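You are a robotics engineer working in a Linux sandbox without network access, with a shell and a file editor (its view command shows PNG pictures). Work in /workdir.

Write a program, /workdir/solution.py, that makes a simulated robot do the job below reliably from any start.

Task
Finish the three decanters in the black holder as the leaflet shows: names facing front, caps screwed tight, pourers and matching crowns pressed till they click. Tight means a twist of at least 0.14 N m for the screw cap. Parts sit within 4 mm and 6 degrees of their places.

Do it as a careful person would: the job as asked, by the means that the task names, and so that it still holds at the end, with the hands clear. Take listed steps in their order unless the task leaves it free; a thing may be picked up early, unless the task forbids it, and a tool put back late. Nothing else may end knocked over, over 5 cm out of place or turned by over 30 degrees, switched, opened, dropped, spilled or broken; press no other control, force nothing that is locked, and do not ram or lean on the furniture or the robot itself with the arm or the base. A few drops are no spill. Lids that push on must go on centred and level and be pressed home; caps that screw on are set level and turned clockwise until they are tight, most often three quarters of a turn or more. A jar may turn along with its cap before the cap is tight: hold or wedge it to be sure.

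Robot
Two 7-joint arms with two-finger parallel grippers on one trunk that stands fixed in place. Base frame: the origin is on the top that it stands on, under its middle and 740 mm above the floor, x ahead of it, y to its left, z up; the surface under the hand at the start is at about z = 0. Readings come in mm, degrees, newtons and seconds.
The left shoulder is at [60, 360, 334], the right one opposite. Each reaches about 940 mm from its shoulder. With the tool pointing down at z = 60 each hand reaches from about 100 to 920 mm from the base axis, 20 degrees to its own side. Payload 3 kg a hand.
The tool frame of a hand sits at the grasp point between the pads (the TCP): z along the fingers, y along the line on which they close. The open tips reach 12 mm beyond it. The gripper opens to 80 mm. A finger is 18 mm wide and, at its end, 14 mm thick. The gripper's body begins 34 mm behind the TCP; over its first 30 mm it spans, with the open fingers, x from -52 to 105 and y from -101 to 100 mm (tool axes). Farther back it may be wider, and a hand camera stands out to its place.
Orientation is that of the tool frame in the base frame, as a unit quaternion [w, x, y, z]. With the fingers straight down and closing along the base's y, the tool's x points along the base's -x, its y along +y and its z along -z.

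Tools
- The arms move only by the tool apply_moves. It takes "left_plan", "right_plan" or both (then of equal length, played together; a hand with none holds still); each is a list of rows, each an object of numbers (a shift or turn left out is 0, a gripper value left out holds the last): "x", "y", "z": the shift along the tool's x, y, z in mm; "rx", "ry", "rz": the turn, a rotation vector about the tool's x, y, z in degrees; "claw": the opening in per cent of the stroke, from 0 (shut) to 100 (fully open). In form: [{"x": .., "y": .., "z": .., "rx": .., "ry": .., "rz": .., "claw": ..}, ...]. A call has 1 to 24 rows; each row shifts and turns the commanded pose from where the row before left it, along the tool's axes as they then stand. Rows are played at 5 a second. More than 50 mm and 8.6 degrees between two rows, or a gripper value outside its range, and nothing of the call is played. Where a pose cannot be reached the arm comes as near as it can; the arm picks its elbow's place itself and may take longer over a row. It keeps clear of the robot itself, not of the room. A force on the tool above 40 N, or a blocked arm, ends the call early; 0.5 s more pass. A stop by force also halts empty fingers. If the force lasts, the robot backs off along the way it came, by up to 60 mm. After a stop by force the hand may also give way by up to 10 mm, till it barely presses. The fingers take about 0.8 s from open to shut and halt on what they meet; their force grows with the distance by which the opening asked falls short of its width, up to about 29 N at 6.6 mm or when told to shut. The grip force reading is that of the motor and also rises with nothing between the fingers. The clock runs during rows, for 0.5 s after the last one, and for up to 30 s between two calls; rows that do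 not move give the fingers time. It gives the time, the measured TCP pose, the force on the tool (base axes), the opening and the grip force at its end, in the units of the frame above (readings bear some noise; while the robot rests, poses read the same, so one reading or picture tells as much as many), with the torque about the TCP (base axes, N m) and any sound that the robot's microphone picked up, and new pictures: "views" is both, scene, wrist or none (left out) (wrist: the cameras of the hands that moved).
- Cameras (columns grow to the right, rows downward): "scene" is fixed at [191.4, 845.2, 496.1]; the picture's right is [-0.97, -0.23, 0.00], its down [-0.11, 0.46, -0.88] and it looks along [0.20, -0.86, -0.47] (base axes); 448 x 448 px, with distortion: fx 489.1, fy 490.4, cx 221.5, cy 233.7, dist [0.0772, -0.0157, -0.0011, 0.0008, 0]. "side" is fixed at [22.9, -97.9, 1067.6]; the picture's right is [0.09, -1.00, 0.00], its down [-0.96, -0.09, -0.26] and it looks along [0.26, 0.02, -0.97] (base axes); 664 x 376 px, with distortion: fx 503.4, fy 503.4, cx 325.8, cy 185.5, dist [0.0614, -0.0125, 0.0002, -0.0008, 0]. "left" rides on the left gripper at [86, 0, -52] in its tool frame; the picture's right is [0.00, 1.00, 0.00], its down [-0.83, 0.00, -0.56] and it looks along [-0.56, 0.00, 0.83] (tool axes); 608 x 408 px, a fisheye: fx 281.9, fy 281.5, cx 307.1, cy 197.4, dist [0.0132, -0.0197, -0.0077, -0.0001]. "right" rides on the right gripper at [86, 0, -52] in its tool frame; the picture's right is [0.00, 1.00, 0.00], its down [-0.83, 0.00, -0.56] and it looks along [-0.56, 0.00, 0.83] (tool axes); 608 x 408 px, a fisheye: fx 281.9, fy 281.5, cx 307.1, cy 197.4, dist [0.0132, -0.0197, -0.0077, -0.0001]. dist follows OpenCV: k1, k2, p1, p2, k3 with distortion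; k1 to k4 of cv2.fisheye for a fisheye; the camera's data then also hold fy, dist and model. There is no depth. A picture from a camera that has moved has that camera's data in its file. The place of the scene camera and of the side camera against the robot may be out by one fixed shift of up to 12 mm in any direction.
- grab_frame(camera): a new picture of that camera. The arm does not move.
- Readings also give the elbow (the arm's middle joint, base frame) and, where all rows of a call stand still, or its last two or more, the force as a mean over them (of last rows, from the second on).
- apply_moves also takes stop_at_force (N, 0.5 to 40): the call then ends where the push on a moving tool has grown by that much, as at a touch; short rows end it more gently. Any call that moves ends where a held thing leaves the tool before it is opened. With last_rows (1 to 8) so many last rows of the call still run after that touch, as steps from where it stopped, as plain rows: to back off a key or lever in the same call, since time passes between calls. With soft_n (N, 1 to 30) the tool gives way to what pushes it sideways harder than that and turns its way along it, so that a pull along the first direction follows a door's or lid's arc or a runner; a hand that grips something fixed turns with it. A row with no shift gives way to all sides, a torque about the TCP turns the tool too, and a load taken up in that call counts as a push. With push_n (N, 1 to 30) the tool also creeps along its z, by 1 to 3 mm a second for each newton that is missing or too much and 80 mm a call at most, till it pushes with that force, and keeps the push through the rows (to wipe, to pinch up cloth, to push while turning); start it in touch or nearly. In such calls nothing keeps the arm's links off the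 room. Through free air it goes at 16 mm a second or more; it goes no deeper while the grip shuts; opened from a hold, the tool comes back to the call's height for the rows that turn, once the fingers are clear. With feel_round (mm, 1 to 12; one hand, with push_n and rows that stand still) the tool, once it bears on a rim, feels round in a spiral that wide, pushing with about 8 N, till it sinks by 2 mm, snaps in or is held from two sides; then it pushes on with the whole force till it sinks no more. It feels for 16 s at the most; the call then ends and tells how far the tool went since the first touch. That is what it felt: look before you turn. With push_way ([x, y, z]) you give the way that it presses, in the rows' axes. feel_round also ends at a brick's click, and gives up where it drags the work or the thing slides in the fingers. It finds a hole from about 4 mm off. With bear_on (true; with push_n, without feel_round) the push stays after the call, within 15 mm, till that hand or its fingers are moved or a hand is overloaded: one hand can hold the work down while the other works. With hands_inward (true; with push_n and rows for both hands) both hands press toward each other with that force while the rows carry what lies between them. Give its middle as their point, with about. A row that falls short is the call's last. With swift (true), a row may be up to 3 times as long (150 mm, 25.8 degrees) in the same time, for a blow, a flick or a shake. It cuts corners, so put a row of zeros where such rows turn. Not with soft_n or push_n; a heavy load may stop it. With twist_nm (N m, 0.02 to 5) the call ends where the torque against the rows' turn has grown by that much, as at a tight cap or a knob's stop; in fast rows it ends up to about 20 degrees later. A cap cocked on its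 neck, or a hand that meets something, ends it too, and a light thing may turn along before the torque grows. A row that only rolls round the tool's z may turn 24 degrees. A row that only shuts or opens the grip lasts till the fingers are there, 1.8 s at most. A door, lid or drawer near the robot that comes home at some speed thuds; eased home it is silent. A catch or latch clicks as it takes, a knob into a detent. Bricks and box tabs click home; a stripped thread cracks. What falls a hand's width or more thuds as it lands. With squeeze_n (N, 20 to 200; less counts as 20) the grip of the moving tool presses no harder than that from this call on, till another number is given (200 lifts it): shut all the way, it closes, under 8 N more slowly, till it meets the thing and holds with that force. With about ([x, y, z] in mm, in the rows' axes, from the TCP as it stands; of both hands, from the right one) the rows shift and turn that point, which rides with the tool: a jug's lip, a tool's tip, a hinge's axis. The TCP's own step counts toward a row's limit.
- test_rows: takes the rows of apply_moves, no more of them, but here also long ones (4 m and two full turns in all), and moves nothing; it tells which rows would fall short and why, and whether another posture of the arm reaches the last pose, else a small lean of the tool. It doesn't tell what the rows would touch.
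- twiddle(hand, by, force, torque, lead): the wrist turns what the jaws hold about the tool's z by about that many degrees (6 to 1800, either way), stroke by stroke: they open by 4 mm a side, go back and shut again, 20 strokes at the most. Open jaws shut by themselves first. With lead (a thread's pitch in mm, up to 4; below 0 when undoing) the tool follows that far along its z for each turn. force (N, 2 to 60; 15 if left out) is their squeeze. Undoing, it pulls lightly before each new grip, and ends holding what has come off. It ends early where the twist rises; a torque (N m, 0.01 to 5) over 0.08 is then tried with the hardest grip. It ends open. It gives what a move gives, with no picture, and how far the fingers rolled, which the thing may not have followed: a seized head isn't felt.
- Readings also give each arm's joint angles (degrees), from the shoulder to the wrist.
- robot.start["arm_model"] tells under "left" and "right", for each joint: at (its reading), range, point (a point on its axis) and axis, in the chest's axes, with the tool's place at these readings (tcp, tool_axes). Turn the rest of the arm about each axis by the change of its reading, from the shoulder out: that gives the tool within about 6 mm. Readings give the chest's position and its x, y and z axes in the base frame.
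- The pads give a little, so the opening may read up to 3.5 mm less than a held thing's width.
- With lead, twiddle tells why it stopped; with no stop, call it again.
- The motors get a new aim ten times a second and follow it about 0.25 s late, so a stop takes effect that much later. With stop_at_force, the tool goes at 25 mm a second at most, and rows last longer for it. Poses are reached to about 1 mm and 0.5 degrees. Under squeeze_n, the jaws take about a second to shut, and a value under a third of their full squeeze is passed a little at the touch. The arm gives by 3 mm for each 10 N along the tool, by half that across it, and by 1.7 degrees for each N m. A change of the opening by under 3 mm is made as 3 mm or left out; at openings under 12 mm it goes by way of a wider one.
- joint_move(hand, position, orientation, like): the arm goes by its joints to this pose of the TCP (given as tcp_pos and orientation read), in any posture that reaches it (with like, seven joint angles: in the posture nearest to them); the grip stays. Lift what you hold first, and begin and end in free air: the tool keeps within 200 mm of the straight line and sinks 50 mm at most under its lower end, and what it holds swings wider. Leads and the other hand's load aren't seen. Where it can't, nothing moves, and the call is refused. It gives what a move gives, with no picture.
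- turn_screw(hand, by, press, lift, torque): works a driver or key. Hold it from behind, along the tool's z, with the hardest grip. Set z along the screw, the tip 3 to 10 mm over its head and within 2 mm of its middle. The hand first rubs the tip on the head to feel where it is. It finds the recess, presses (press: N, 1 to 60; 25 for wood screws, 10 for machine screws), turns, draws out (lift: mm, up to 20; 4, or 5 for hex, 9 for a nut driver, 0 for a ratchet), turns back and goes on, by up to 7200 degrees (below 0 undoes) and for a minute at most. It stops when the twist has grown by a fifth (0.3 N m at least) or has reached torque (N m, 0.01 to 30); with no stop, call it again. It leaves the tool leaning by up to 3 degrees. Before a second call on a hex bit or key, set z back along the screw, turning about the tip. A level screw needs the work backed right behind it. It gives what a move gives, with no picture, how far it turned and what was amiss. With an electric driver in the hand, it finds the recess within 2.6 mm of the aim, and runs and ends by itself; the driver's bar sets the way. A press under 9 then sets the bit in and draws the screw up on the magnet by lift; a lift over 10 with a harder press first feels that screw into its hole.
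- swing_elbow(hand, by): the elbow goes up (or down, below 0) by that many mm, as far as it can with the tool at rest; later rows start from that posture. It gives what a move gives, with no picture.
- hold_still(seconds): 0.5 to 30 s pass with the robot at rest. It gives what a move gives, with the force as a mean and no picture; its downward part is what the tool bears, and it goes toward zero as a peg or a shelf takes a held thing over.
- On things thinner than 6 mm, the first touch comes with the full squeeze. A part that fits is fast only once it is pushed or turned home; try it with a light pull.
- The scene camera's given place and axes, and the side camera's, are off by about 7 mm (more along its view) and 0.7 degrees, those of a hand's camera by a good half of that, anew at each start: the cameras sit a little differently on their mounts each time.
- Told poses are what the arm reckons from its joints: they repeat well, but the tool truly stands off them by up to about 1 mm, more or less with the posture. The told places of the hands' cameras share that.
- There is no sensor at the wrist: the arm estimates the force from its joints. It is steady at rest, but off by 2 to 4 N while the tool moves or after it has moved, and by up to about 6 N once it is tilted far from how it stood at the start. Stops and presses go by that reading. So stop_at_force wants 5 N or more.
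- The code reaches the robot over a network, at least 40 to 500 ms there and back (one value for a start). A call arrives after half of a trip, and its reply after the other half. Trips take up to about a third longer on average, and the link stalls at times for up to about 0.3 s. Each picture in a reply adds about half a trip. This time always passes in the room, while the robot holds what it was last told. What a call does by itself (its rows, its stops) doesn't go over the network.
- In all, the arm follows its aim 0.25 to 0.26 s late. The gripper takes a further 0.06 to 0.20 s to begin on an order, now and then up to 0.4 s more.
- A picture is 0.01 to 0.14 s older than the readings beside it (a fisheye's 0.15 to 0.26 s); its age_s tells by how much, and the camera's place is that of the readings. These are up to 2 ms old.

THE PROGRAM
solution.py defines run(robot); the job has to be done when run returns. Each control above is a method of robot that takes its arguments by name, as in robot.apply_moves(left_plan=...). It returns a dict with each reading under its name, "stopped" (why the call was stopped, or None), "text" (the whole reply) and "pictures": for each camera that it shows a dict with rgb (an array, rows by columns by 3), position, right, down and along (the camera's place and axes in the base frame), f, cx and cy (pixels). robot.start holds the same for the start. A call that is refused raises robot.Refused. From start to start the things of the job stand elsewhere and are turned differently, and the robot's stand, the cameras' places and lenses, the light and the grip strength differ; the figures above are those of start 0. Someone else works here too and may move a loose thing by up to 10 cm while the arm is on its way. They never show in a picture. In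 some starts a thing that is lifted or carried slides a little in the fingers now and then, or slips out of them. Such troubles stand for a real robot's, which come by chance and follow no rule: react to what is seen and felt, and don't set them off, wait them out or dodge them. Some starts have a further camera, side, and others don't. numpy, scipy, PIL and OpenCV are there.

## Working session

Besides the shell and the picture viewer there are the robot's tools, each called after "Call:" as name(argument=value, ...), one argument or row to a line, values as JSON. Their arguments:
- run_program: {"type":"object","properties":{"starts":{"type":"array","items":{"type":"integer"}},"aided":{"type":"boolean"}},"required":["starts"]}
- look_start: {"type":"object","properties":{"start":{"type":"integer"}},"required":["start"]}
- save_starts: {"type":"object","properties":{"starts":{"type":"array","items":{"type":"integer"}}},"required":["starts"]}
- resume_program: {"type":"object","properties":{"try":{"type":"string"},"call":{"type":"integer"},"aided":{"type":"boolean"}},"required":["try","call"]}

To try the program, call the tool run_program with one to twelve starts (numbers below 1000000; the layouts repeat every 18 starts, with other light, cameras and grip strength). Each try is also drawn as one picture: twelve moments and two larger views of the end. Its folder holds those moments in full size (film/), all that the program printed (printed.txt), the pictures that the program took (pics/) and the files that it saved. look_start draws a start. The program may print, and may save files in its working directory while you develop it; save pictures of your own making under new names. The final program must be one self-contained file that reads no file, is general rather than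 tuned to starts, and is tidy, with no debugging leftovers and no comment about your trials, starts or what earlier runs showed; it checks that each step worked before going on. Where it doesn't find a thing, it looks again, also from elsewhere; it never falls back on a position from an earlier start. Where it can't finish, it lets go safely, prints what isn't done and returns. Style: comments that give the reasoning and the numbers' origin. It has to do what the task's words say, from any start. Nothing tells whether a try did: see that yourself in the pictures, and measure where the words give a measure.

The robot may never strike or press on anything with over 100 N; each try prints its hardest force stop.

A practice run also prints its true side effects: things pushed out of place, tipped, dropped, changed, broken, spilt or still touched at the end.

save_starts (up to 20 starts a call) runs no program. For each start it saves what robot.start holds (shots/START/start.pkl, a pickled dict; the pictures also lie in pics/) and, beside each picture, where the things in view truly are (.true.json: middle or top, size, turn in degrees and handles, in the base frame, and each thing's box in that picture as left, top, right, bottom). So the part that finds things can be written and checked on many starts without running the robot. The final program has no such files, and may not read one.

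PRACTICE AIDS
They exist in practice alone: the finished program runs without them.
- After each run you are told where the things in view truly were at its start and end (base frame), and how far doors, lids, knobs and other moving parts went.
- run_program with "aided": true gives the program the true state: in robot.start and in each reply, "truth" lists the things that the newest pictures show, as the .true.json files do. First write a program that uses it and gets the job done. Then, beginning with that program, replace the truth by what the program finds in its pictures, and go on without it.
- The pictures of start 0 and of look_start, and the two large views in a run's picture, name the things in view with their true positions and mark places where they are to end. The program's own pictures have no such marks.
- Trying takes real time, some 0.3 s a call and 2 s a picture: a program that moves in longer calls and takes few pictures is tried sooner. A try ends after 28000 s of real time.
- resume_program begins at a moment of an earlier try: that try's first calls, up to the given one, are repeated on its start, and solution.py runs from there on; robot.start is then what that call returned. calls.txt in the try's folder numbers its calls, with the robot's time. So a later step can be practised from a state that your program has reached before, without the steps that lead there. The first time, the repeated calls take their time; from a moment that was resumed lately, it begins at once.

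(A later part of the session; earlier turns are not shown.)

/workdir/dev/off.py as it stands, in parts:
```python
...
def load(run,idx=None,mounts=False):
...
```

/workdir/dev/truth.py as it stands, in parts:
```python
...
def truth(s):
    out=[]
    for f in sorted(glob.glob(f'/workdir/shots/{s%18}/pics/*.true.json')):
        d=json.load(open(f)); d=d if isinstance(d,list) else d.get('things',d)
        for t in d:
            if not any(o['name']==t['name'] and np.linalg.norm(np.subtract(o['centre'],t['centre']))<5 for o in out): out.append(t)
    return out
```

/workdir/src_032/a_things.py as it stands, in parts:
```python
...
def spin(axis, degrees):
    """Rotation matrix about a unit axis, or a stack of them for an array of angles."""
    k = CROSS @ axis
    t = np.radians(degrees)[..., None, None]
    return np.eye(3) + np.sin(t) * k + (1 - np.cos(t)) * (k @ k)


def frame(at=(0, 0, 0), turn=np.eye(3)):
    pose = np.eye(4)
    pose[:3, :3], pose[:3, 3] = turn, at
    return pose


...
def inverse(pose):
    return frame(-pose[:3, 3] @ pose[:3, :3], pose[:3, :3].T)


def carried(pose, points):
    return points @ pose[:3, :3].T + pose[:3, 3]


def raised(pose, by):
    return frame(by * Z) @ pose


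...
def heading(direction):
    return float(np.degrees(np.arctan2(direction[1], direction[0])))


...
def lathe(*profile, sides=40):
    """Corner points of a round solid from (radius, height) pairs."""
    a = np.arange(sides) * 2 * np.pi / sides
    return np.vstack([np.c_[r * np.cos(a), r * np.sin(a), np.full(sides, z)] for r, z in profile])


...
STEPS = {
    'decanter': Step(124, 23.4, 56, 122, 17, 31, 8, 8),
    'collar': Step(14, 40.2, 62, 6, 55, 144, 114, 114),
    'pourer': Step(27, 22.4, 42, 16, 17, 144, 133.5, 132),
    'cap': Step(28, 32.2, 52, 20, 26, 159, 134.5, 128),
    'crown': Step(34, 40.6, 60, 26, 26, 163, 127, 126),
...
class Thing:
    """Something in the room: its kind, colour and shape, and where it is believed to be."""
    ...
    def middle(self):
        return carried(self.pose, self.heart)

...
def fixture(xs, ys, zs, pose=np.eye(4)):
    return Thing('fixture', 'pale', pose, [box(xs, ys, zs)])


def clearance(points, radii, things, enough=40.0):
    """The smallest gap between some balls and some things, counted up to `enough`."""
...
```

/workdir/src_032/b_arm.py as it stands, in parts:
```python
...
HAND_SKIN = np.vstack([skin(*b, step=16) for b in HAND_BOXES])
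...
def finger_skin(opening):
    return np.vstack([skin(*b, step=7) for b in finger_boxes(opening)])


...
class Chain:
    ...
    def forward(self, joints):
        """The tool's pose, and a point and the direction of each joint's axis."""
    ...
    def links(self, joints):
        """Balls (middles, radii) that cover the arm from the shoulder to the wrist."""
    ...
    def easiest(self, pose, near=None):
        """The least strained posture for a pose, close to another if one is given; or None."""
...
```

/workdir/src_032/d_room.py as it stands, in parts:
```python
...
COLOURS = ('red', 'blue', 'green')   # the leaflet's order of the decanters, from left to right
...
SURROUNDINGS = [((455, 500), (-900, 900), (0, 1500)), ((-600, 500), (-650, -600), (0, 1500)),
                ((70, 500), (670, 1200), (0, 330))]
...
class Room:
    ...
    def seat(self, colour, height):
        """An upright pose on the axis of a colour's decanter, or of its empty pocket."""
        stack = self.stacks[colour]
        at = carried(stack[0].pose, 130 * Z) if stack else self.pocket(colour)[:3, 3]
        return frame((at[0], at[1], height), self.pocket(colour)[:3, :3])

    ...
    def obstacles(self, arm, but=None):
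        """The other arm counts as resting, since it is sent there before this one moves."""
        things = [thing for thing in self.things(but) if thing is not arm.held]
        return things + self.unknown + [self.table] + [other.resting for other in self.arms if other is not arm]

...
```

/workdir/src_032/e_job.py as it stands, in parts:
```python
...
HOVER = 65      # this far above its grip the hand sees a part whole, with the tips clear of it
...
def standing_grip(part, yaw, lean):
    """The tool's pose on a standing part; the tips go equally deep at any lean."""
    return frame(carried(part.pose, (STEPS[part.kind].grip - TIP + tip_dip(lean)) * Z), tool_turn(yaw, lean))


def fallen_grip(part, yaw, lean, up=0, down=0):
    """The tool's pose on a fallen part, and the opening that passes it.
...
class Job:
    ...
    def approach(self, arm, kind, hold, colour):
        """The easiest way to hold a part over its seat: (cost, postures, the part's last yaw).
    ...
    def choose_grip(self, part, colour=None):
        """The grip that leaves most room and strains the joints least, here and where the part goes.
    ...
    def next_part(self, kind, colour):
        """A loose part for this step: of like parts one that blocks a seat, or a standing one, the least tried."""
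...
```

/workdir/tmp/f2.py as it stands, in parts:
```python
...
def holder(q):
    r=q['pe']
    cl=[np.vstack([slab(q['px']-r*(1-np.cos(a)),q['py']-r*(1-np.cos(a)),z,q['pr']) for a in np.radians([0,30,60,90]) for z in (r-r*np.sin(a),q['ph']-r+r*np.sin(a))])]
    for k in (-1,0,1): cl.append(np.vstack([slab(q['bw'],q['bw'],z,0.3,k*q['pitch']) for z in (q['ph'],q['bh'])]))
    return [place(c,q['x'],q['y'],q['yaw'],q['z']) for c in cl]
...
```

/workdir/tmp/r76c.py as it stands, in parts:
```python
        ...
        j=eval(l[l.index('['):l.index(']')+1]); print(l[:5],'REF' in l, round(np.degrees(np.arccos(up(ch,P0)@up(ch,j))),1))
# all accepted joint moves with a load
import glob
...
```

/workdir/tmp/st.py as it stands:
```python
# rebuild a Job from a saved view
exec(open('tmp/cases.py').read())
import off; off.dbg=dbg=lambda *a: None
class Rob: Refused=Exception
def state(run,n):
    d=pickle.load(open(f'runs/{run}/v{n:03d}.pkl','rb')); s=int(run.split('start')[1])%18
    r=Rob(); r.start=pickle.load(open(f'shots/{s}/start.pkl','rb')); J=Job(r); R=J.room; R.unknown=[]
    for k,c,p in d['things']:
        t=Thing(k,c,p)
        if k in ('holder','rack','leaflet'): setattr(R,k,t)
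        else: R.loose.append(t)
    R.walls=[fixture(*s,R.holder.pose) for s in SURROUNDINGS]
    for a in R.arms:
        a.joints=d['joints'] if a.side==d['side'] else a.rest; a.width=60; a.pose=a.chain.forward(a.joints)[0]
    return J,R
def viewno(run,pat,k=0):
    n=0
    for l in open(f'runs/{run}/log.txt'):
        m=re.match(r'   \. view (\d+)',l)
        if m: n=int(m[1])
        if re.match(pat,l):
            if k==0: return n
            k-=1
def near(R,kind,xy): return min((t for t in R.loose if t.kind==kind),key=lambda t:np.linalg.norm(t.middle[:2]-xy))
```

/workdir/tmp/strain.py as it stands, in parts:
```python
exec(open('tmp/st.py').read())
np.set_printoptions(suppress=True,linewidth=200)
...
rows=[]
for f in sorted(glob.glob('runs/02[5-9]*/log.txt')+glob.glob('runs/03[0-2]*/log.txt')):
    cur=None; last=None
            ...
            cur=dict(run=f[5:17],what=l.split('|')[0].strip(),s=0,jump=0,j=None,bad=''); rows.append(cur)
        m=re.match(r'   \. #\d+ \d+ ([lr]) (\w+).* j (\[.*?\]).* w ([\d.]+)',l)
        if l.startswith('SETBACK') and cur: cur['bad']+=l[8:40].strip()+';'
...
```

```bash
cd /workdir && cat > tmp/r81.py <<'E'
exec(open('tmp/st.py').read())
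np.set_printoptions(suppress=True,linewidth=200)
def report(R,arm,j,but=None,op=40):
    tool=arm.chain.forward(j)[0]; out=[]
    for t in R.obstacles(arm,but):
        if t.kind not in ('base','mast','arm'): continue
        pts=np.vstack([HAND_SKIN,finger_skin(op)])
        for k,pl in enumerate(t.pieces):
            tt=Thing('x',pose=t.pose,pieces=[pl])
            h=clearance(carried(tool,pts),0,[tt],90); l=10+clearance(*arm.chain.links(j),[tt],80) if t is not arm.base else 90
            if min(h,l)<60: out.append(f'{t}{k}@{t.middle[:2].round()} h{h:.0f} l{l:.0f}')
    return f'{arm.side} {np.round(j)} {tool[:3,3].round()} '+'; '.join(out)
J,R=state('032_start81',54)
p=near(R,'pourer',(186,-228))
for side,yaw,lean in ((0,151,28),(1,151,28),(0,-29,-32),(0,-29,-24),(0,151,20),(0,-29,-16),(0,-29,-40),(0,151,12),(0,61,-36)):
    arm=R.arms[side]; tool,op=fallen_grip(p,yaw,lean); j=arm.chain.easiest(tool); ab=arm.chain.easiest(raised(tool,HOVER),j)
    print(yaw,lean); print('   above',report(R,arm,ab,p)); print('   grip ',report(R,arm,j,p))
print('accepted')
for j in ([55, 48, 19, 86, 12, 78, 37],[55, 52, 19, 85, 11, 76, 36],[20, 99, 83, 80, -60, 95, 71],[22, 74, 69, 78, -33, 93, 61],[37, 58, 48, 86, -20, 82, -7],[49, 42, 29, 94, -9, 72, -73],[31, 52, 46, 125, 27, -7, 90]):
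    print(report(R,R.arms[0],np.array(j,float),p))
n=70; J,R=state('030_start28',n); p=near(R,'collar',(171,-243)); arm=R.arms[0]
tool=standing_grip(p,-120,5); j=arm.chain.easiest(tool); print(report(R,arm,arm.chain.easiest(raised(tool,HOVER),j),p,62))
print('all accepted, by gap to robot parts')
res=[]
for f in sorted(glob.glob('runs/02[5-9]*/log.txt')+glob.glob('runs/03[0-2]*/log.txt')):
    for l in open(f):
        m=re.match(r'   \. #\d+ \d+ ([lr]) (\w+).* j (\[.*?\]).* w ([\d.]+)',l)
        if m and m[2]=='joint':
            arm=R.arms[m[1]=='r']; j=np.array(eval(m[3]),float); tool=arm.chain.forward(j)[0]
            if tool[0,3]>330: continue
            ts=[t for t in R.obstacles(arm) if t.kind in ('base','mast','arm')]
            g=clearance(carried(tool,HAND_SKIN),0,ts,60)
            if g<45: res.append((g,report(R,arm,j)))
for g,s in sorted(res)[:40]: print(round(g),s)
E
python3 tmp/r81.py
```

```text
151 28
   above left [  59.   42.   16.   96.   10.   64. -142.] [ 191. -230.   82.] base2@[  10. -360.] h10 l65; arm8@[ 133. -360.] h68 l31
   grip  left [  60.   49.   15.   94.    8.   59. -143.] [ 191. -230.   17.] base2@[  10. -360.] h10 l63; arm8@[ 133. -360.] h90 l41
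151 28
   above right [   6.   20.    5.  156. -147.  -30.    7.] [ 191. -230.   82.] base2@[  10. -360.] h10 l90
   grip  right [   8.   34.   -1.  154. -132.  -23.  -13.] [ 191. -230.   17.] base2@[  10. -360.] h10 l90
-29 -32
   above left [57. 44. 17. 93. 10. 69. 37.] [ 191. -230.   82.] base2@[  10. -360.] h12 l69; arm8@[ 133. -360.] h76 l41
   grip  left [58. 51. 16. 91.  9. 64. 36.] [ 191. -230.   17.] base2@[  10. -360.] h12 l67; arm8@[ 133. -360.] h90 l44
-29 -24
   above left [ 61.  39.  14. 100.   9.  60.  39.] [ 190. -230.   82.] base2@[  10. -360.] h8 l62; arm8@[ 133. -360.] h61 l24
   grip  left [61. 47. 14. 97.  8. 54. 38.] [ 190. -230.   17.] base2@[  10. -360.] h8 l60; arm8@[ 133. -360.] h90 l39
151 20
   above left [  63.   38.   13.  103.    7.   55. -140.] [ 190. -230.   82.] base2@[  10. -360.] h6 l59; arm8@[ 133. -360.] h54 l22
   grip  left [  63.   45.   12.  100.    6.   50. -141.] [ 190. -230.   17.] base0@[  10. -360.] h58 l90; base2@[  10. -360.] h6 l58; arm8@[ 133. -360.] h90 l39
-29 -16
   above left [ 65.  36.  11. 105.   6.  51.  41.] [ 190. -230.   81.] base2@[  10. -360.] h6 l61; arm8@[ 133. -360.] h47 l20
   grip  left [ 65.  44.  11. 103.   5.  45.  40.] [ 190. -230.   16.] mast2@[14.  0.] h90 l56; base0@[  10. -360.] h55 l90; base2@[  10. -360.] h6 l60; arm8@[ 133. -360.] h90 l40
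-29 -40
   above left [55. 49. 19. 86. 12. 78. 37.] [ 191. -230.   82.] base2@[  10. -360.] h16 l80
   grip  left [56. 56. 18. 83. 10. 74. 36.] [ 191. -230.   17.] base2@[  10. -360.] h16 l78
151 12
   above left [  67.   34.    9.  108.    5.   46. -137.] [ 190. -230.   82.] base2@[  10. -360.] h5 l66; arm8@[ 133. -360.] h41 l18
   grip  left [  68.   42.    9.  106.    4.   41. -138.] [ 190. -230.   17.] mast2@[14.  0.] h90 l50; base0@[  10. -360.] h53 l90; base1@[  10. -360.] h59 l90; base2@[  10. -360.] h5 l65; arm8@[ 133. -360.] h88 l41
61 -36
   above left [ 28.  42.  49. 129.  25.  -2.  98.] [ 186. -228.   82.] base2@[  10. -360.] h43 l90
   grip  left [ 31.  53.  45. 125.  19.  -8.  98.] [ 186. -228.   17.] base2@[  10. -360.] h43 l90
accepted
left [55. 48. 19. 86. 12. 78. 37.] [ 192. -233.   91.] base2@[  10. -360.] h16 l79; arm8@[ 133. -360.] h84 l60
left [55. 52. 19. 85. 11. 76. 36.] [ 191. -229.   54.] base2@[  10. -360.] h16 l80
left [ 20.  99.  83.  80. -60.  95.  71.] [ 194. -228.   30.] base2@[  10. -360.] h19 l90
left [ 22.  74.  69.  78. -33.  93.  61.] [ 245. -227.  128.] 
left [ 37.  58.  48.  86. -20.  82.  -7.] [ 182. -224.   92.] base1@[  10. -360.] h46 l90; base2@[  10. -360.] h11 l73; arm8@[ 133. -360.] h53 l47
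left [ 49.  42.  29.  94.  -9.  72. -73.] [ 206. -221.  114.] arm8@[ 133. -360.] h54 l31
left [ 31.  52.  46. 125.  27.  -7.  90.] [ 185. -229.   25.] mast0@[14.  0.] h86 l60; base2@[  10. -360.] h41 l90
left [ 75.  32.   5. 116.   2.  29. -43.] [ 171. -243.   81.] mast2@[14.  0.] h90 l51; base1@[  10. -360.] h45 l90; base2@[  10. -360.] h34 l58; arm8@[ 133. -360.] h42 l25
all accepted, by gap to robot parts
4 right [ 44.  28.  41. 133.  13.  29.  70.] [ 50. 154.  86.] mast0@[14.  0.] h21 l90; mast1@[14.  0.] h58 l90; mast2@[14.  0.] h32 l15; base1@[ 10. 360.] h4 l90; base2@[ 10. 360.] h29 l90; arm13@[133. 360.] h34 l55
5 right [ 44.  28.  40. 133.  14.  29.  69.] [ 59. 152.  83.] mast0@[14.  0.] h19 l90; mast1@[14.  0.] h59 l90; mast2@[14.  0.] h36 l21; base1@[ 10. 360.] h5 l90; base2@[ 10. 360.] h30 l90; arm13@[133. 360.] h37 l60
6 right [ 43.  29.  41. 133.  14.  29.  69.] [ 55. 151.  80.] mast0@[14.  0.] h18 l90; mast1@[14.  0.] h55 l90; mast2@[14.  0.] h33 l23; base1@[ 10. 360.] h6 l90; base2@[ 10. 360.] h31 l90; arm13@[133. 360.] h40 l61
7 right [ 43.  26.  42. 133.  16.  32.  69.] [ 49. 151.  99.] mast0@[14.  0.] h23 l90; mast2@[14.  0.] h30 l17; base1@[ 10. 360.] h7 l90; base2@[ 10. 360.] h30 l90; arm13@[133. 360.] h26 l53
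11 right [ 42.  26.  42. 134.  15.  31.  69.] [ 57. 146.  95.] mast0@[14.  0.] h17 l90; mast2@[14.  0.] h31 l19; base1@[ 10. 360.] h11 l90; base2@[ 10. 360.] h36 l90; arm13@[133. 360.] h33 l61
11 right [ 43.  26.  42. 134.  15.  31.  69.] [ 48. 146.  95.] mast0@[14.  0.] h16 l90; mast2@[14.  0.] h26 l13; base1@[ 10. 360.] h11 l90; base2@[ 10. 360.] h35 l90; arm13@[133. 360.] h33 l59
11 left [ 37.  58.  48.  86. -20.  82.  -7.] [ 182. -224.   93.] base1@[  10. -360.] h46 l90; base2@[  10. -360.] h11 l73; arm8@[ 133. -360.] h53 l47
13 right [ 44.  16.  39. 133.  11.  12. -41.] [128. 231. 197.] mast2@[14.  0.] h90 l12; base2@[ 10. 360.] h40 l90; arm13@[133. 360.] h13 l51
14 right [ 66.  15.  14. 123.   8.  36. -62.] [152. 224. 196.] mast2@[14.  0.] h90 l32; base2@[ 10. 360.] h42 l75; arm13@[133. 360.] h14 l37
15 right [ 57.  17.  22. 120.  11.  37. -66.] [161. 238. 206.] mast2@[14.  0.] h90 l52; base2@[ 10. 360.] h42 l83; arm13@[133. 360.] h15 l46
15 right [ 65.   9.   3. 156.  -2.  16.  70.] [205.   7.  75.] mast0@[14.  0.] h15 l90; mast2@[14.  0.] h65 l46
16 left [ 74.   8.   0. 120.  15.  61. -16.] [ 173. -165.  250.] mast2@[14.  0.] h90 l51; base2@[  10. -360.] h59 l90; arm8@[ 133. -360.] h16 l85
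16 left [55. 48. 19. 86. 12. 78. 37.] [ 192. -232.   91.] base2@[  10. -360.] h16 l79; arm8@[ 133. -360.] h84 l60
16 right [ 56.  11.  25. 128.  13.  32. -61.] [137. 213. 214.] mast2@[14.  0.] h90 l22; base2@[ 10. 360.] h47 l90; arm13@[133. 360.] h16 l48
16 left [ 99.  10. -26. 155.  -2.  17. 100.] [192. -18.  79.] mast0@[14.  0.] h16 l90; mast2@[14.  0.] h61 l21
17 left [ 67.  29.   7. 108.  26.  36.  98.] [ 222. -285.  158.] base2@[  10. -360.] h17 l69; arm8@[ 133. -360.] h33 l32
17 right [ 66.  12.  15. 128.   9.  36. -67.] [135. 196. 189.] mast2@[14.  0.] h90 l18; base2@[ 10. 360.] h50 l88; arm13@[133. 360.] h17 l43
17 right [ 56.  11.  25. 128.  13.  33. -61.] [135. 210. 212.] mast2@[14.  0.] h90 l22; base2@[ 10. 360.] h49 l90; arm13@[133. 360.] h17 l48
17 left [ 75.  29.  -1. 111.  -1.  25.   5.] [ 246. -288.  152.] mast2@[14.  0.] h90 l60; base2@[  10. -360.] h21 l83; arm8@[ 133. -360.] h17 l33; arm13@[ 133. -360.] h58 l90
18 left [ 98.  10. -26. 155.  -2.  17. 100.] [199. -16.  79.] mast0@[14.  0.] h18 l90; mast2@[14.  0.] h68 l27
18 left [ 73.  33.   4. 114.   0.  29. -24.] [ 197. -247.   78.] mast2@[14.  0.] h90 l50; base1@[  10. -360.] h32 l90; base2@[  10. -360.] h18 l72; arm8@[ 133. -360.] h37 l34
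18 right [ 58.  18.  21. 120.  12.  36. -67.] [160. 240. 197.] mast2@[14.  0.] h90 l53; base2@[ 10. 360.] h41 l83; arm13@[133. 360.] h18 l46
18 left [65. 53. 12. 74.  6. 52. 92.] [ 241. -373.  101.] mast2@[14.  0.] h90 l53; base2@[  10. -360.] h18 l30; arm8@[ 133. -360.] h72 l16
18 right [ 43.  17.  39. 133.   8.  12. -39.] [134. 228. 190.] mast2@[14.  0.] h90 l18; base2@[ 10. 360.] h44 l90; arm13@[133. 360.] h18 l54
18 left [65. 53. 12. 74.  7. 52. 92.] [ 239. -373.  102.] mast2@[14.  0.] h90 l53; base2@[  10. -360.] h18 l30; arm8@[ 133. -360.] h71 l16
18 right [ 68.   7.   8. 119.  -1.  54.  76.] [199. 190. 272.] mast2@[14.  0.] h90 l41; base2@[ 10. 360.] h41 l90; arm13@[133. 360.] h18 l85
19 left [64. 37. 10. 84. 10. 61. -7.] [ 244. -327.  210.] base2@[  10. -360.] h19 l63; arm8@[ 133. -360.] h24 l48; arm13@[ 133. -360.] h41 l90
19 left [64. 54. 13. 74.  6. 52. 92.] [ 241. -369.   91.] mast2@[14.  0.] h90 l57; base2@[  10. -360.] h19 l34; arm8@[ 133. -360.] h80 l20
19 right [  73.   13.    0.  111.    0.   56. -167.] [236. 218. 270.] base2@[ 10. 360.] h44 l90; arm13@[133. 360.] h19 l88
19 left [63. 27. 11. 89. 10. 78. 44.] [ 212. -258.  272.] base2@[  10. -360.] h19 l90; arm8@[ 133. -360.] h22 l90; arm13@[ 133. -360.] h43 l90
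19 right [ 58.  18.  21. 121.  11.  34. -66.] [162. 238. 193.] mast2@[14.  0.] h90 l52; base2@[ 10. 360.] h43 l84; arm13@[133. 360.] h19 l47
20 right [60. 34. 14. 76. 12. 78. 68.] [237. 313. 298.] base2@[ 10. 360.] h20 l90; arm8@[133. 360.] h51 l90; arm13@[133. 360.] h20 l90
20 right [ 58.  18.  21. 121.  11.  34. -67.] [162. 238. 193.] mast2@[14.  0.] h90 l52; base2@[ 10. 360.] h43 l84; arm13@[133. 360.] h20 l47
20 right [66. 43.  8. 80.  4. 76. 25.] [237. 277. 150.] mast2@[14.  0.] h90 l56; base2@[ 10. 360.] h20 l44; arm13@[133. 360.] h38 l24
20 right [ 56.  16.  22. 120.  11.  37. -66.] [172. 238. 216.] mast2@[14.  0.] h90 l57; base2@[ 10. 360.] h50 l90; arm13@[133. 360.] h20 l54
20 right [ 59.  18.  20. 121.  12.  35. -67.] [160. 235. 190.] mast2@[14.  0.] h90 l51; base2@[ 10. 360.] h43 l85; arm13@[133. 360.] h20 l47
20 left [59. 32. 14. 83. 12. 73. 67.] [ 241. -298.  271.] base2@[  10. -360.] h28 l90; arm8@[ 133. -360.] h20 l90
20 left [64. 53. 13. 75.  6. 51. 93.] [ 241. -370.   97.] mast2@[14.  0.] h90 l57; base2@[  10. -360.] h20 l33; arm8@[ 133. -360.] h75 l18
20 left [64. 53. 13. 75.  6. 51. 93.] [ 241. -370.   97.] mast2@[14.  0.] h90 l57; base2@[  10. -360.] h20 l33; arm8@[ 133. -360.] h75 l18
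20 left [64. 54. 13. 74.  6. 52. 93.] [ 241. -369.   91.] mast2@[14.  0.] h90 l57; base2@[  10. -360.] h20 l34; arm8@[ 133. -360.] h79 l20
```

```bash
cd /workdir && ls dev tmp | tr '\n' ' '; echo; cat dev/ed.py; cat dev/truth.py | head -30; nproc; free -g | head -2
```

```text
dev: e1.py e10.py e11.py e2.py e3.py e4.py e5.py e6.py e7.py e8.py e9.py ed.py explib.py fit0.py kin.py off.py truth.py vu.py zz_old.py zz_test_drop.py zz_test_drop5.py zz_test_rows.py zz_test_slip.py zz_test_slip2.py  tmp: a.png b.png bias.py burnt.png burnt.py burnt2.py cal.pkl cases.py chk.py chkacc.py crop.py dstat.py e1.py e2.py e3.py e4.py e5.py e6.py e7.py e8.py ed1.py ev.sh ev2.sh f1.py f2.py h.py h2.py k1.py likes.out likes.py ls.py m_scene0.png m_scene1.png m_side0.png m_side1.png m_side2.png mont.py mv.py nb.py o1 o1.txt o2 o2.txt p2.py p3.py p4.py p5.py pb2.py pf.py pf2.py plan.py prof q4.pkl q4b.pkl r76.py r76b.py r76c.py r76d.py r76e.py r81.py s1.py s10.py s11.py s2.py s3.py s4.py s5.py s6.py s7.py s8.py s9.py sh.py so63.png so63.py so63b.py so63c.py st.py strain.py stuck.py sv.out sv.py t1.py t10.py t11.py t12.py t13.py t14.py t15.py t16.py t17.py t18.py t19.py t2.py t3.py t4.py t5.py t6.py t7.py t8.py t9.py top.py tr.py why.py 
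def edit(p,*pairs):
    p='/workdir/src/'+p; s=open(p).read()
    for a,b in pairs:
        if isinstance(a,tuple):
            i=s.index(a[0]); j=s.index(a[1],i) if a[1] else len(s); s=s[:i]+b+s[j:]
        else:
            assert s.count(a)==1,(p,a,s.count(a)); s=s.replace(a,b)
    open(p,'w').write(s)
import json,glob,numpy as np
def truth(s):
    out=[]
    for f in sorted(glob.glob(f'/workdir/shots/{s%18}/pics/*.true.json')):
        d=json.load(open(f)); d=d if isinstance(d,list) else d.get('things',d)
        for t in d:
            if not any(o['name']==t['name'] and np.linalg.norm(np.subtract(o['centre'],t['centre']))<5 for o in out): out.append(t)
    return out
2
               total        used        free      shared  buff/cache   available
Mem:               3           0           3           0           0           3
```

```bash
cd /workdir && cat tmp/plan.py; cat src/c_vision.py
```

```text
exec(open('dev/off.py').read())
def dbg(*a): pass
exec(open('tmp/why.py').read())
class Rob:
    Refused=Exception
def mk(s):
    r=Rob(); r.start=pickle.load(open(f'shots/{s}/start.pkl','rb')); J=Job(r); R=J.room; T=truth(s); R.unknown=[]
    c={-425:-40,-375:10,-325:60}[int(min(t['centre'][1] for t in T if t['name']=='pourer'))]
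    R.holder=Thing('holder','black',frame((295,c,0))); R.rack=Thing('rack','wood',frame((245,c-330,0)))
    R.walls = [fixture(xs, ys, (0, 1500), R.holder.pose) for xs, ys in (((455, 500), (-900, 900)), ((-600, 500), (-650, -600)))]
    for t in T:
        n=t['name'].split(); p=t['centre']
        if n[-1]=='leaflet': R.leaflet=Thing('leaflet','pale',frame((p[0],p[1],0),spin(Z,t['yaw']+90))@frame((-96,0,0)))
        else: R.loose.append(Thing(n[-1],n[0] if n[0] in COLOURS else 'pale' if n[0]=='pourer' else 'gold',frame((p[0],p[1],2*(n[0]=='pourer')),spin(Z,t['yaw']+90))))
    for a in R.arms: a.joints=a.rest; a.width=60
    return J,R
if __name__=='__main__':
  for s in map(int,sys.argv[1:]):
    J,R=mk(s); t0=time.time(); print('start',s)
    for kind,col in itertools.product(STEPS,COLOURS[::-1]):
        part=J.next_part(kind,col); t1=time.time()
        try: arm,yaw,lean,above=J.choose_grip(part,col)
        except Setback as e: print('  FAIL',part,part.pose[:2,3]); R.loose.remove(part); continue
        for o in R.arms:
            if o is not arm and o.joints is not o.rest:
                if R.route(o,o.joints,o.rest) is None: print('  NO REST'); why(R,o,o.rest)
                o.joints=o.rest
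        w1=R.route(arm,arm.joints,above); (w1 is None) and why(R,arm,above); tool=J.grip_pose(part,yaw,lean); at=part.pose[:2,3].round()
        R.loose.remove(part); arm.held=part; arm.hold=inverse(tool)@part.pose; arm.width=STEPS[kind].width
        arm.joints=arm.chain.easiest(raised(tool,47),above)
        st,post,y2=J.approach(arm,kind,arm.hold,col); w2=R.route(arm,arm.joints,post[0],part,arm.hold); (w2 is None) and why(R,arm,post[0])
        hs=lambda w: None if w is None else [int(arm.chain.forward(q)[0][2,3]) for q in w]
        if J.last[0]>2.5 or time.time()-t1>6 or w1 is None or w2 is None or 'v' in sys.argv[0]: print(f'  {part} {at} {arm.side[0]} yaw {yaw} lean {lean} {J.last} seat {st:.1f} {hs(w1)} {hs(w2)} {time.time()-t1:.0f}s')
        part.pose=J.seat(col,STEPS[kind].home); R.stacks[col].append(part); arm.held=None; arm.width=60
        arm.joints=arm.chain.easiest(raised(arm.chain.forward(post[-1])[0],20),post[-1])
    print('  ',round(time.time()-t0),'s')
# -------------------------------------------------------------------- vision

# How strongly a pixel has each colour. The channels are scaled so that the table is (1, 1, 1).
TONES = {
    'red': lambda r, g, b: np.minimum(r - g, r + b - 2 * g) / 2,
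    'green': lambda r, g, b: g - np.maximum(r, b),
    'blue': lambda r, g, b: (b - np.maximum(r, g)) / 2,
    'gold': lambda r, g, b: np.minimum(r, g) - b + np.clip(g - 1.3, 0, 0.4),   # it may glare
    'wood': lambda r, g, b: np.minimum(r - b, 2 * b - 0.8 * r),                # far less vivid than gold
    'pale': lambda r, g, b: np.min([2 * b - r - g, 3 * np.minimum(r, g) - 2.1 * b, g - 0.42], 0),
    'black': lambda r, g, b: 1 - (r + g + b) / 3,
}
# A pixel counts as having a colour if its tone passes this share of its brightness.
SHARES = {'red': 0.15, 'green': 0.2, 'blue': 0.15, 'gold': 0.3, 'wood': 0.28, 'pale': 0.1, 'black': 1.0}


class View:
    """One picture from a hand's fisheye camera."""

    def __init__(self, picture, arm):
        self.arm, self.tool, self.raw = arm, arm.pose, picture['rgb']
        self.focal = np.array([picture['f'], picture['fy']])
        self.centre = np.array([picture['cx'], picture['cy']])
        self.angles = np.linspace(0, 1.25, 500)   # off the lens's axis, in radians
        self.radii = self.angles * np.polyval([*picture['dist'][3::-1], 1], self.angles ** 2)
        self.light = np.median(self.raw, axis=2).astype(np.float32)   # this fades most in a hollow
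        self.tones = {}

        # The picture ends at a circle 58 degrees off the axis, and the hand hides a part of it.
        rows, columns = self.raw.shape[:2]
        pixels = np.mgrid[1:columns:3, 1:rows:3].T
        rays = self.rays(pixels.reshape(-1, 2))
        hand = Thing('hand', pose=arm.pose, pieces=[box(*b) for b in HAND_BOXES[:1] + finger_boxes(arm.width)])
        free = np.isinf(hand.crossed(self.eye, self.eye + rays, 1.5)).all(0) & (rays @ self.camera[:3, 2] > 0.53)
        self.free = cv2.resize(free.reshape(pixels.shape[:2]).astype(np.uint8), (columns, rows),
                               interpolation=cv2.INTER_NEAREST) > 0
        self.free[:3] = self.free[-3:] = self.free[:, :3] = self.free[:, -3:] = False

        # Exposure and colour cast vary: most of what lies below the hand is table.
        below = self.raw[1::3, 1::3].reshape(-1, 3)[free & (rays[:, 2] < -0.6)].astype(np.float32) + 1
        light = below.mean(1)
        table = below[(light > 0.6 * np.percentile(light, 75)) & (below.min(1) > 0.5 * below.max(1))]
        self.white = np.median(table / table.mean(1, keepdims=True), axis=0) * np.median(table.mean(1))

    @property
    def camera(self):
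        return self.tool @ self.arm.mount

    @property
    def eye(self):
        return self.camera[:3, 3]

    def project(self, points, camera=None):
        local = carried(inverse(self.camera if camera is None else camera), points)
        across = np.hypot(local[..., 0], local[..., 1]) + 1e-9
        radius = np.interp(np.arctan2(across, local[..., 2]), self.angles, self.radii)
        return self.centre + self.focal * local[..., :2] * (radius / across)[..., None]

    def rays(self, pixels):
        flat = (pixels - self.centre) / self.focal
        angle = np.interp(np.linalg.norm(flat, axis=-1), self.radii, self.angles)[..., None]
        return np.concatenate([unit(flat) * np.sin(angle), np.cos(angle)], -1) @ self.camera[:3, :3].T

    def tone(self, colour):
        """The colour's strength in each pixel, and whether it is enough to count."""
        if colour not in self.tones:
            rgb = cv2.GaussianBlur(self.raw / self.white.astype(np.float32), (0, 0), 0.6)
            tone = TONES[colour](*np.moveaxis(rgb, 2, 0))
            if colour == 'gold':   # a collar's flat top can glare till red and green burn out
                tone = np.maximum(tone, np.clip((self.raw[..., :2].min(2) - np.float32(238)) / 12, -1, 0.5))
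            self.tones[colour] = tone, tone > SHARES[colour] * np.clip(rgb.mean(2), 0.3, 1.0)
        return self.tones[colour]

    @staticmethod
    def sample(image, pixels, smooth=0):
        return ndimage.map_coordinates(image, [pixels[..., 1], pixels[..., 0]], order=smooth, mode='nearest')

    def first_hit(self, points, things):
        """Where the lines from the eye (0) through the points (1) first meet a thing; inf if never."""
        first = np.full(len(points), np.inf)
        for thing in things:
            towards = thing.middle - self.eye
            if (np.linalg.norm(np.cross(unit(points - self.eye), towards), axis=1) < thing.size + 3).any():
                first = np.minimum(first, thing.crossed(self.eye, points, 1.5).min(0))
        return first

    def shows(self, points, others=()):
        """Which points are in the picture and hidden neither by the hand nor by other things."""
        return self.sample(self.free, self.project(points)) & (self.first_hit(points, others) > 1)

    def outline(self, thing, others=(), rings=()):
        """Visible points on a thing's outline, their pixels, and the outward normals there.

        If `rings` on its surface are given, they count too, and so do all its inner outlines.
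        """
        ahead = unit(thing.middle - self.eye)
        right = unit(np.cross(ahead, [0.31, 0.57, 0.76]))   # any direction off the line of sight
        axes = np.array([right, np.cross(ahead, right), ahead])
        points, tangents = [], []
        for index, piece in enumerate([*thing.pieces[:TRACED.get(thing.kind)], *rings]):
            corners = carried(thing.pose, piece)
            local = (corners - self.eye) @ axes.T
            flat = (local[:, :2] / np.maximum(local[:, 2:], 1) * self.focal).astype(np.float32)
            loop = cv2.convexHull(flat, returnPoints=False)[:, 0]
            loop = np.r_[loop, loop[0]]
            run = np.r_[0, np.cumsum(np.linalg.norm(np.diff(flat[loop], axis=0), axis=1))]
            marks = np.linspace(0, run[-1], int(np.clip(run[-1] / 3, 24, 200)), endpoint=False)
            on = np.stack([np.interp(marks, run, corners[loop, k]) for k in range(3)], 1)
            along = np.diff(corners[loop], axis=0)[np.searchsorted(run, marks, 'right') - 1]
            if rings:
                clear = (thing.crossed(self.eye, on, -0.7) > 1).all(0)
            else:
                clear = np.isinf(np.delete(thing.crossed(self.eye, on, 0.7), index, axis=0)).all(0)
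            points.append(on[clear])
            tangents.append(unit(along[clear]))
        points, tangents = np.vstack(points), np.vstack(tangents)
        seen = self.shows(points, others)
        pixels = self.project(points[seen])
        along = unit(self.project(points[seen] + 0.1 * tangents[seen]) - pixels)
        return points[seen], pixels, np.c_[along[:, 1], -along[:, 0]]

    def edges(self, thing, others, reach):
        """Where the thing really ends, within `reach` pixels of its expected outline.

        The cameras smear colour over a few pixels but keep brightness sharp. So the colour has
        to fade across an edge, and the step in brightness then places it. A pourer takes on
        the colour of what is near it, so it goes by brightness alone, its inner edges too.
        Returns outline points, edge pixels, normals and weights.
        """
        grey = thing.kind == 'pourer'
        points, pixels, normals = self.outline(thing, others, POURER_RINGS if grey else ())
        steps = np.arange(-reach - 3, reach + 3.1, 0.5)
        line = pixels[:, None] + steps[:, None] * normals[:, None]
        sideways = np.c_[-normals[:, 1], normals[:, 0]][:, None]
        tone, dark = (np.mean([self.sample(self.tone(colour)[0], line + k * sideways, 1) for k in (-1, 0, 1)], 0)
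                      for colour in (thing.colour, 'black'))
        fall, contrast = (ndimage.gaussian_filter1d(profile, 1.0, axis=1, order=1)[:, 5:-5]
                          for profile in (-tone, dark))
        fades = 2 if grey else np.clip(np.minimum(tone[:, :-10], tone[:, :-10] - tone[:, 10:]) / 0.1, 0, 1)
        strength = np.abs(contrast) + (0 if grey else np.maximum(fall, 0))
        trust = strength * fades * self.sample(self.free, line[:, 10:]) * np.exp(-0.3 * (steps[5:-5] / reach) ** 2)
        peaks = (strength[:, 1:-1] >= strength[:, :-2]) & (strength[:, 1:-1] > strength[:, 2:])
        best = np.argmax(trust[:, 1:-1] * peaks, axis=1) + 1
        each = np.arange(len(best))
        before, peak, after = (strength[each, best + k] for k in (-1, 0, 1))
        offset = steps[best + 5] + 0.25 * (before - after) / np.minimum(before - 2 * peak + after, -1e-6)
        weight = np.clip(trust[each, best] / 0.06, 0, 1) * peaks[each, best - 1]
        good = weight > 0.15
        return points[good], (pixels + offset[:, None] * normals)[good], normals[good], weight[good]


# Only a decanter's body is coloured; its neck is clear glass.
TRACED = {'decanter': 1}


def fit(thing, views, sway, others=(), reaches=(6, 3, 2), pivot=None, mounts=()):
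    """Move a thing until its outline lies on the edges in the views.

    `sway` says how far it may plausibly be off, along and about the axes of the pivot, or
    its own (0: not at all). The camera mounts of the arms in `mounts` are adjusted along with
    it. The last unknown is a swelling of the whole outline, as blur and glare cause it.
    Returns the number of edge points that agree with the result to within a pixel.
    """
    pivot = thing.pose if pivot is None else pivot
    within, mounted = inverse(pivot) @ thing.pose, [arm.mount for arm in mounts]
    scale = np.r_[sway, [6, 6, 6, 1, 1, 1] * len(mounts), 0.4].astype(float)
    state, loose = np.zeros(len(scale)), np.flatnonzero(scale)

    def apply(values):
        thing.pose = pivot @ nudge(values[:6]) @ within
        for k, arm in enumerate(mounts):
            arm.mount = mounted[k] @ nudge(values[6 * k + 6:6 * k + 12])

    def misses(values):
        apply(values)
        return np.concatenate([((view.project(carried(thing.pose, points)) - pixels) * normals).sum(1)
                               for view, points, pixels, normals in found]) - values[-1]

    for reach in reaches:
        found, trust = [], []
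        for view in views:
            points, pixels, normals, weight = view.edges(thing, others, reach)
            found.append((view, carried(inverse(thing.pose), points), pixels, normals))
            trust.append(weight)
        miss = misses(state)
        slopes = np.stack([(misses(state + 0.02 * np.eye(len(state))[k]) - miss) / 0.02 for k in loose], 1)
        step = np.zeros(len(loose))
        for spread in np.geomspace(reach, max(0.4, reach / 6), 6):   # ever less heed for stray edges
            weight = np.concatenate(trust) / (1 + ((miss + slopes @ step) / spread) ** 2)
            step = -np.linalg.solve(slopes.T * weight @ slopes + np.diag(scale[loose] ** -2),
                                    slopes.T @ (weight * miss) + state[loose] / scale[loose] ** 2)
        state[loose] += step
        miss = misses(state)
    thing.miss = miss; thing.bias = state[-1]  #DBG
    return int((np.abs(miss) < 1).sum())


# The table as a map with 4 mm cells, over all that the arms reach.
MAP = np.stack(np.meshgrid(np.arange(-40, 700, 4.0), np.arange(-640, 660, 4.0), indexing='ij'), -1)


def on_map(spot):
    return (MAP[0, 0] < spot).all() and (spot < MAP[-1, -1]).all()


def find_slab(views, colour, height, inner, outer, yaws):
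    """The best pose for a coloured rectangle on the table, and how well it matches (up to 1).

    `inner` and `outer` are (x from, x to, half width): the colour is in the first and
    not in the rest of the second.
    """
    points = np.dstack([MAP, np.full(MAP.shape[:2], height)])
    votes, counts = np.zeros(MAP.shape[:2]), 1e-3
    for view in views:
        pixels = view.project(points)
        seen = view.sample(view.free, pixels)
        votes, counts = votes + (view.sample(view.tone(colour)[1], pixels) & seen), counts + seen
    share = (votes / counts).astype(np.float32)
    cells = np.stack(np.meshgrid(*[np.arange(-260, 261, 4.0)] * 2, indexing='ij'), -1)
    best = (-1, None)
    for yaw in yaws:
        x, y = np.moveaxis(cells @ spin(Z, yaw)[:2, :2], 2, 0)
        within, around = ((x > a) & (x < b) & (np.abs(y) < half) for a, b, half in (inner, outer))
        around &= ~within
        match = cv2.filter2D(share, -1, within / within.sum() - around / around.sum(),
                             borderType=cv2.BORDER_REPLICATE)
        if match.max() > best[0]:
            best = (match.max(), frame([*MAP.reshape(-1, 2)[match.argmax()], 0], spin(Z, yaw)))
    return best[1], float(best[0])


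def likeness(thing, views, others=()):
    """How well the thing's colour fills its outline and stops there: 1 at best, None if unseen."""
    scores, weights = [], []
    for view in views:
        points, pixels, normals = view.outline(thing, others)
        if thing.kind == 'pourer':   # its foot may be in the shade
            head = (points - thing.pose[:3, 3]) @ thing.pose[:3, 2] > 10.5
            points, pixels, normals = points[head], pixels[head], normals[head]
        middle, range_ = view.project(thing.middle), np.linalg.norm(thing.middle - view.eye)
        if len(points) < 10 or np.linalg.norm(normals.mean(0)) > 0.7:   # only one side shows
            continue
        has = view.tone(thing.colour)[1]
        inward = (0.17,) if thing.kind == 'collar' else (0.17, 0.4)     # a collar is a ring
        inside = np.mean([view.sample(has, pixels + (middle - pixels) * f) for f in inward])
        beside = pixels + normals * (2 + 3 * view.focal[0] / range_)
        alike = [other for other in others if other.colour == thing.colour]
        bare = np.isinf(view.first_hit(view.eye + view.rays(beside), alike))
        scores.append(inside - (view.sample(has, beside) & bare).sum() / max(bare.sum(), 1))
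        weights.append(len(points) / range_)
    return float(np.average(scores, weights=weights)) if scores else None


def blob_spots(thing, views, others):
    """Places on the table where a patch of the thing's colour and about its size was seen."""
    spots = []
    height = thing.middle[2]
    alike = [other for other in others if other.colour == thing.colour]
    for view in views:
        mask = (view.tone(thing.colour)[1] & view.free).astype(np.uint8)
        mask[rows, columns] = np.isinf(view.first_hit(view.eye + view.rays(np.c_[columns, rows]), alike))
        _, _, stats, centres = cv2.connectedComponentsWithStats(mask)
        for area, ray in zip(stats[1:, cv2.CC_STAT_AREA], view.rays(centres[1:])):
            range_ = (height - view.eye[2]) / min(ray[2], -1e-3)
            spot = (view.eye + range_ * ray)[:2]
            share = area / (np.pi * (thing.size * view.focal[0] / range_) ** 2)
            if 0.12 < share < 1.5 and on_map(spot):
                spots.append(spot)
    groups = []
    for spot in spots:
        group = next((g for g in groups if np.linalg.norm(g[0] - spot) < 0.4 * thing.size), None)
        if group is None:
            groups.append([spot])
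        else:
            group.append(spot)
    return [np.median(group, axis=0) for group in groups]


def settle(thing, views, others, yaws=(0, 30, 60)):
    """Fit a standing thing from afar; a square one from several turns, of which the best is kept."""
    square, start, tries = thing.kind == 'decanter', thing.pose, []
    for yaw in yaws if square else (0,):
        thing.pose = start @ frame(turn=spin(Z, yaw))
        tries.append((fit(thing, views, (15, 15, 0, 0, 0, 20 * square), others, (14, 8, 4, 2)), thing.pose))
    thing.pose = max(tries, key=lambda pair: pair[0])[1]


def silhouette_test(part, view, others):
    """A function that counts the pixels of a part's colour in its silhouette, less those without.

    Openings are dark and so left out: they tell the ends apart. A decanter's neck is pale.
    The count is given as a share of the area of a ball round the part.
    """
    radius = part.size * view.focal[0] / np.linalg.norm(part.middle - view.eye)
    step = min(radius / 25, 2)
    ticks = np.arange(-2.2 * radius, 2.2 * radius, step)
    pixels = view.project(part.middle) + np.stack(np.meshgrid(ticks, ticks), -1).reshape(-1, 2)
    ahead = view.eye + view.rays(pixels) * (np.linalg.norm(part.middle - view.eye) - part.size / 2)
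    colours = [part.colour if index < TRACED.get(part.kind, 9) else 'pale' for index in range(len(part.pieces))]
    light = view.sample(view.light, pixels, 1)
    gains = {}
    for colour in set(colours):
        alike = [other for other in others if other.colour == colour]
        counts = view.shows(ahead, others) & np.isinf(view.first_hit(ahead, alike))
        has = view.sample(view.tone(colour)[1], pixels) & counts
        if part.kind == 'decanter':   # its labels break up the colour
            has = ndimage.binary_closing(has.reshape(len(ticks), -1), iterations=4).ravel()
        elif has.any():
            has &= light > 0.55 * np.percentile(light[has], 70)
        gains[colour] = (counts * (2.0 * has - 1)).reshape(len(ticks), -1) * step ** 2 / (np.pi * radius ** 2)

    def count(pose):
        canvas = np.zeros((len(ticks), len(ticks)), np.uint8)
        eye = carried(inverse(pose), view.eye)
        facing = [rim for rim in MOUTHS[part.kind] if (eye[2] - rim[0, 2]) * (rim[0, 2] - part.heart[2]) > 0]
        layers = [(piece, list(gains).index(colour) + 1) for piece, colour in zip(part.pieces, colours)]
        for points, label in layers[::-1] + [(rim, 0) for rim in facing]:
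            cells = (view.project(carried(pose, points)) - pixels[0]) / step
            cv2.fillConvexPoly(canvas, cv2.convexHull((16 * cells).astype(np.int32)), label, shift=4)
        return sum(gain[canvas == label].sum() for label, gain in enumerate(gains.values(), 1))
    return count


def mouth_evidence(part, views, others):
    """Above 0 if a cap's or crown's mouth is where its pose has it, below 0 if at the other end.

    The open end is at most half as bright as its rim, the closed one at least 0.6 times.
    """
    evidence, mouth = 0.0, MOUTHS[part.kind][0][0, 0]
    for view, (height, way) in itertools.product(views, ((0, -1), (2 * part.heart[2] - 1, 1))):
        rim = carried(part.pose, lathe((mouth + 2, height)))
        disc = carried(part.pose, lathe((0.35 * mouth, height), (0.7 * mouth, height)))
        if way * unit(view.eye - rim.mean(0)) @ part.pose[:3, 2] > 0.2 and view.shows(rim, others).all():
            inner, outer = (np.median(view.sample(view.light, view.project(ring), 1)) for ring in (disc, rim))
            evidence += way * np.clip((inner / (outer + 1) - 0.55) / 0.25, -1, 1)
    return evidence


def locate(part, views, others):
    """Find the pose of a part near its present place, whichever way it has fallen."""
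    tests = [silhouette_test(part, view, others) for view in views if view.shows(part.middle[None])[0]]
    square = part.kind == 'decanter'   # only then does the roll about its axis matter

    def pose(values):
        x, y, height, slant, yaw, *roll = values   # nothing that it could lie on is higher than the holder
        return part.resting((x, y), spin(Z, yaw) @ spin(Y, slant) @ spin(Z, sum(roll)), min(abs(height), 30))

    def misfit(values):   # of two like poses, the one that rests on the table is the likelier
        return 0.002 * min(abs(values[2]), 10) - sum(test(pose(values)) for test in tests) / max(len(tests), 1)

    def improved(values, shift, turn, rounds):
        steps = np.diag([shift] * 3 + [turn] * (len(values) - 3))
        return optimize.minimize(misfit, values, method='Nelder-Mead', options={
            'initial_simplex': [values, *(values + steps)], 'maxfev': rounds, 'xatol': 0.3, 'fatol': 0.001}).x

    rough = improved(np.r_[part.middle[:2], 0, 45, 0], 0.4 * part.size, 50, 100)
    angles = [(0, 90, 180), range(0, 360, 30), (0, 45)] if square else [range(0, 181, 30), range(0, 360, 30)]
    turns = [turn for turn in itertools.product(*angles) if turn[0] % 180 or sum(turn[1:]) < 90]
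    starts = sorted((np.r_[rough[:3], turn] for turn in turns), key=misfit)[:10]
    best = min((improved(start, 0.15 * part.size, 15, 100) for start in starts), key=misfit)
    part.pose = pose(best)
    if (part.kind in ('cap', 'crown') and mouth_evidence(part, views, others) < 0
            or part.kind == 'collar' and tilt(part.pose) > 90):   # a collar's two ends are alike
        best[3] += 180
    best = improved(best, 1.5, 6, 150)
    part.pose = pose(best)
    part.misfit = misfit(best); part.vals = best  #DBG
    if part.kind == 'pourer':
        # When it stands, its shaded foot has the table's colour and is missing from the silhouette.
        # Its edges tell: an upright pose then has twice as many of them, and otherwise fewer.
        upright = Thing(part.kind, part.colour, part.resting(best[:2], np.eye(3)))
        fallen = fit(part, views, (0.5, 0.5, 0.3, 2, 2, 2), others, (4, 3, 2), frame(part.middle))
        if fit(upright, views, (3, 3, 0, 0, 0, 0), others, (8, 4, 2)) > 1.3 * fallen:
            part.pose = upright.pose


def search(kind, colour, views, others, place):
    """Things of a kind on the table, as (likeness, thing); `place` is settle or locate."""
    found = []
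    for spot in blob_spots(Thing(kind, colour), views, others):
        thing = Thing(kind, colour, frame([*spot, 0]))
        if clearance(thing.middle[None], 0, others) > 0 and (likeness(thing, views, others) or 0) > 0.05:
            place(thing, views, others)
            found.append((likeness(thing, views, others) or 0, thing))
    return found


def name_evidence(decanter, views, others):
    """Above 0 if the name is on the decanter's x faces, below 0 if on its y faces; 1 is ample.

    The name runs in gold down the middle of two opposite faces. From 39 to 55 mm above the
    foot the other two are plain. The strips beside the name show the bare glass for comparison.
    """
    evidence = 0.0
    for view, quarter in itertools.product(views, range(4)):
        face = decanter.pose @ frame(turn=spin(Z, 90 * quarter))
        strips = [carried(face, box([26], across, np.arange(39, 56, 2)))
                  for across in (np.arange(-7, 8, 2), (-18, -16, 16, 18))]
        sight = view.eye - strips[0].mean(0)
        facing = unit(sight) @ face[:3, 0]
        if facing < 0.25 or not view.shows(np.vstack(strips), others).all():
            continue
        tone, has = view.tone(decanter.colour)
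        middle, bare = (view.project(strip) for strip in strips)
        if view.sample(has, bare).mean() > 0.8:
            kept = view.sample(tone, middle, 1).mean() / view.sample(tone, bare, 1).mean()
            named = np.clip((0.77 - kept) / 0.2, -1, 1)
            decanter.log = getattr(decanter, 'log', []) + [(quarter, round(float(kept), 2), round(float(facing), 2))]  #DBG
            evidence += named * (-1) ** quarter * facing * 400 / max(np.linalg.norm(sight), 250)
    return evidence
```

```bash
cd /workdir && cat > tmp/plan2.py <<'E'
exec(open('dev/off.py').read())
def dbg(m,*a): dbg.last=m
class Rob: Refused=Exception
def mk(s):
    r=Rob(); r.start=pickle.load(open(f'shots/{s}/start.pkl','rb')); J=Job(r); R=J.room; T=truth(s); R.unknown=[]
    c={-425:-40,-375:10,-325:60}[int(min(t['centre'][1] for t in T if t['name']=='pourer'))]
    R.holder=Thing('holder','black',frame((295,c,0))); R.rack=Thing('rack','wood',frame((245,c-330,0)))
    R.walls=[fixture(*s,R.holder.pose) for s in SURROUNDINGS]
    for t in T:
        n=t['name'].split(); p=t['centre']
        if n[-1]=='leaflet': R.leaflet=Thing('leaflet','pale',frame((p[0],p[1],0),spin(Z,t['yaw']+90))@frame((-96,0,0)))
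        else: R.loose.append(Thing(n[-1],n[0] if n[0] in COLOURS else 'pale' if n[0]=='pourer' else 'gold',frame((p[0],p[1],2*(n[0]=='pourer')),spin(Z,t['yaw']+90))))
    for a in R.arms: a.joints=a.rest; a.width=60
    return J,R
if __name__=='__main__':
  for s in map(int,sys.argv[1:]):
    J,R=mk(s)
    for kind,col in itertools.product(STEPS,COLOURS[::-1]):
        try: part=J.next_part(kind,col)
        except Exception as e: print(s,'missing',kind,col); continue
        g=J.choose_grip(part,col)
        if not g: print(s,'FAIL',part,part.middle.round())
        else:
            arm,above,op,tool=g
            col_gap=clearance(carried(tool,HAND_SKIN),0,[Thing('x',pose=a.base.pose,pieces=[lathe((75, 0), (68, 150), (66, 380), sides=16)]) for a in R.arms],60)
            print(s,part,part.middle[:2].round(),arm.side,round(heading(-tool[:3,0])),round(np.degrees(np.arcsin(-tool[2,0]))),dbg.last.strip(),'col',round(col_gap),flush=True)
            for o in R.arms: o.joints=o.rest
            arm.joints=J.approach(arm,kind,inverse(tool)@part.pose,col)[1][-1]
        R.loose.remove(part); part.pose=R.seat(col,STEPS[kind].home); R.stacks[col].append(part)
E
(time python3 tmp/plan2.py 0 1 2 3 4 5 6 7 8 > tmp/pa0.txt) 2>&1 | grep real & python3 tmp/plan2.py 9 10 11 12 13 14 15 16 17 > tmp/pa1.txt; wait; cat tmp/pa0.txt tmp/pa1.txt > tmp/pa.txt; awk '$NF<35 || /FAIL|missing/' tmp/pa.txt
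```

```text
real	9m2.679s
Still running in the background as job /tmp/bash_jobs.1000/4a17a2524240 (pid 10410).
```

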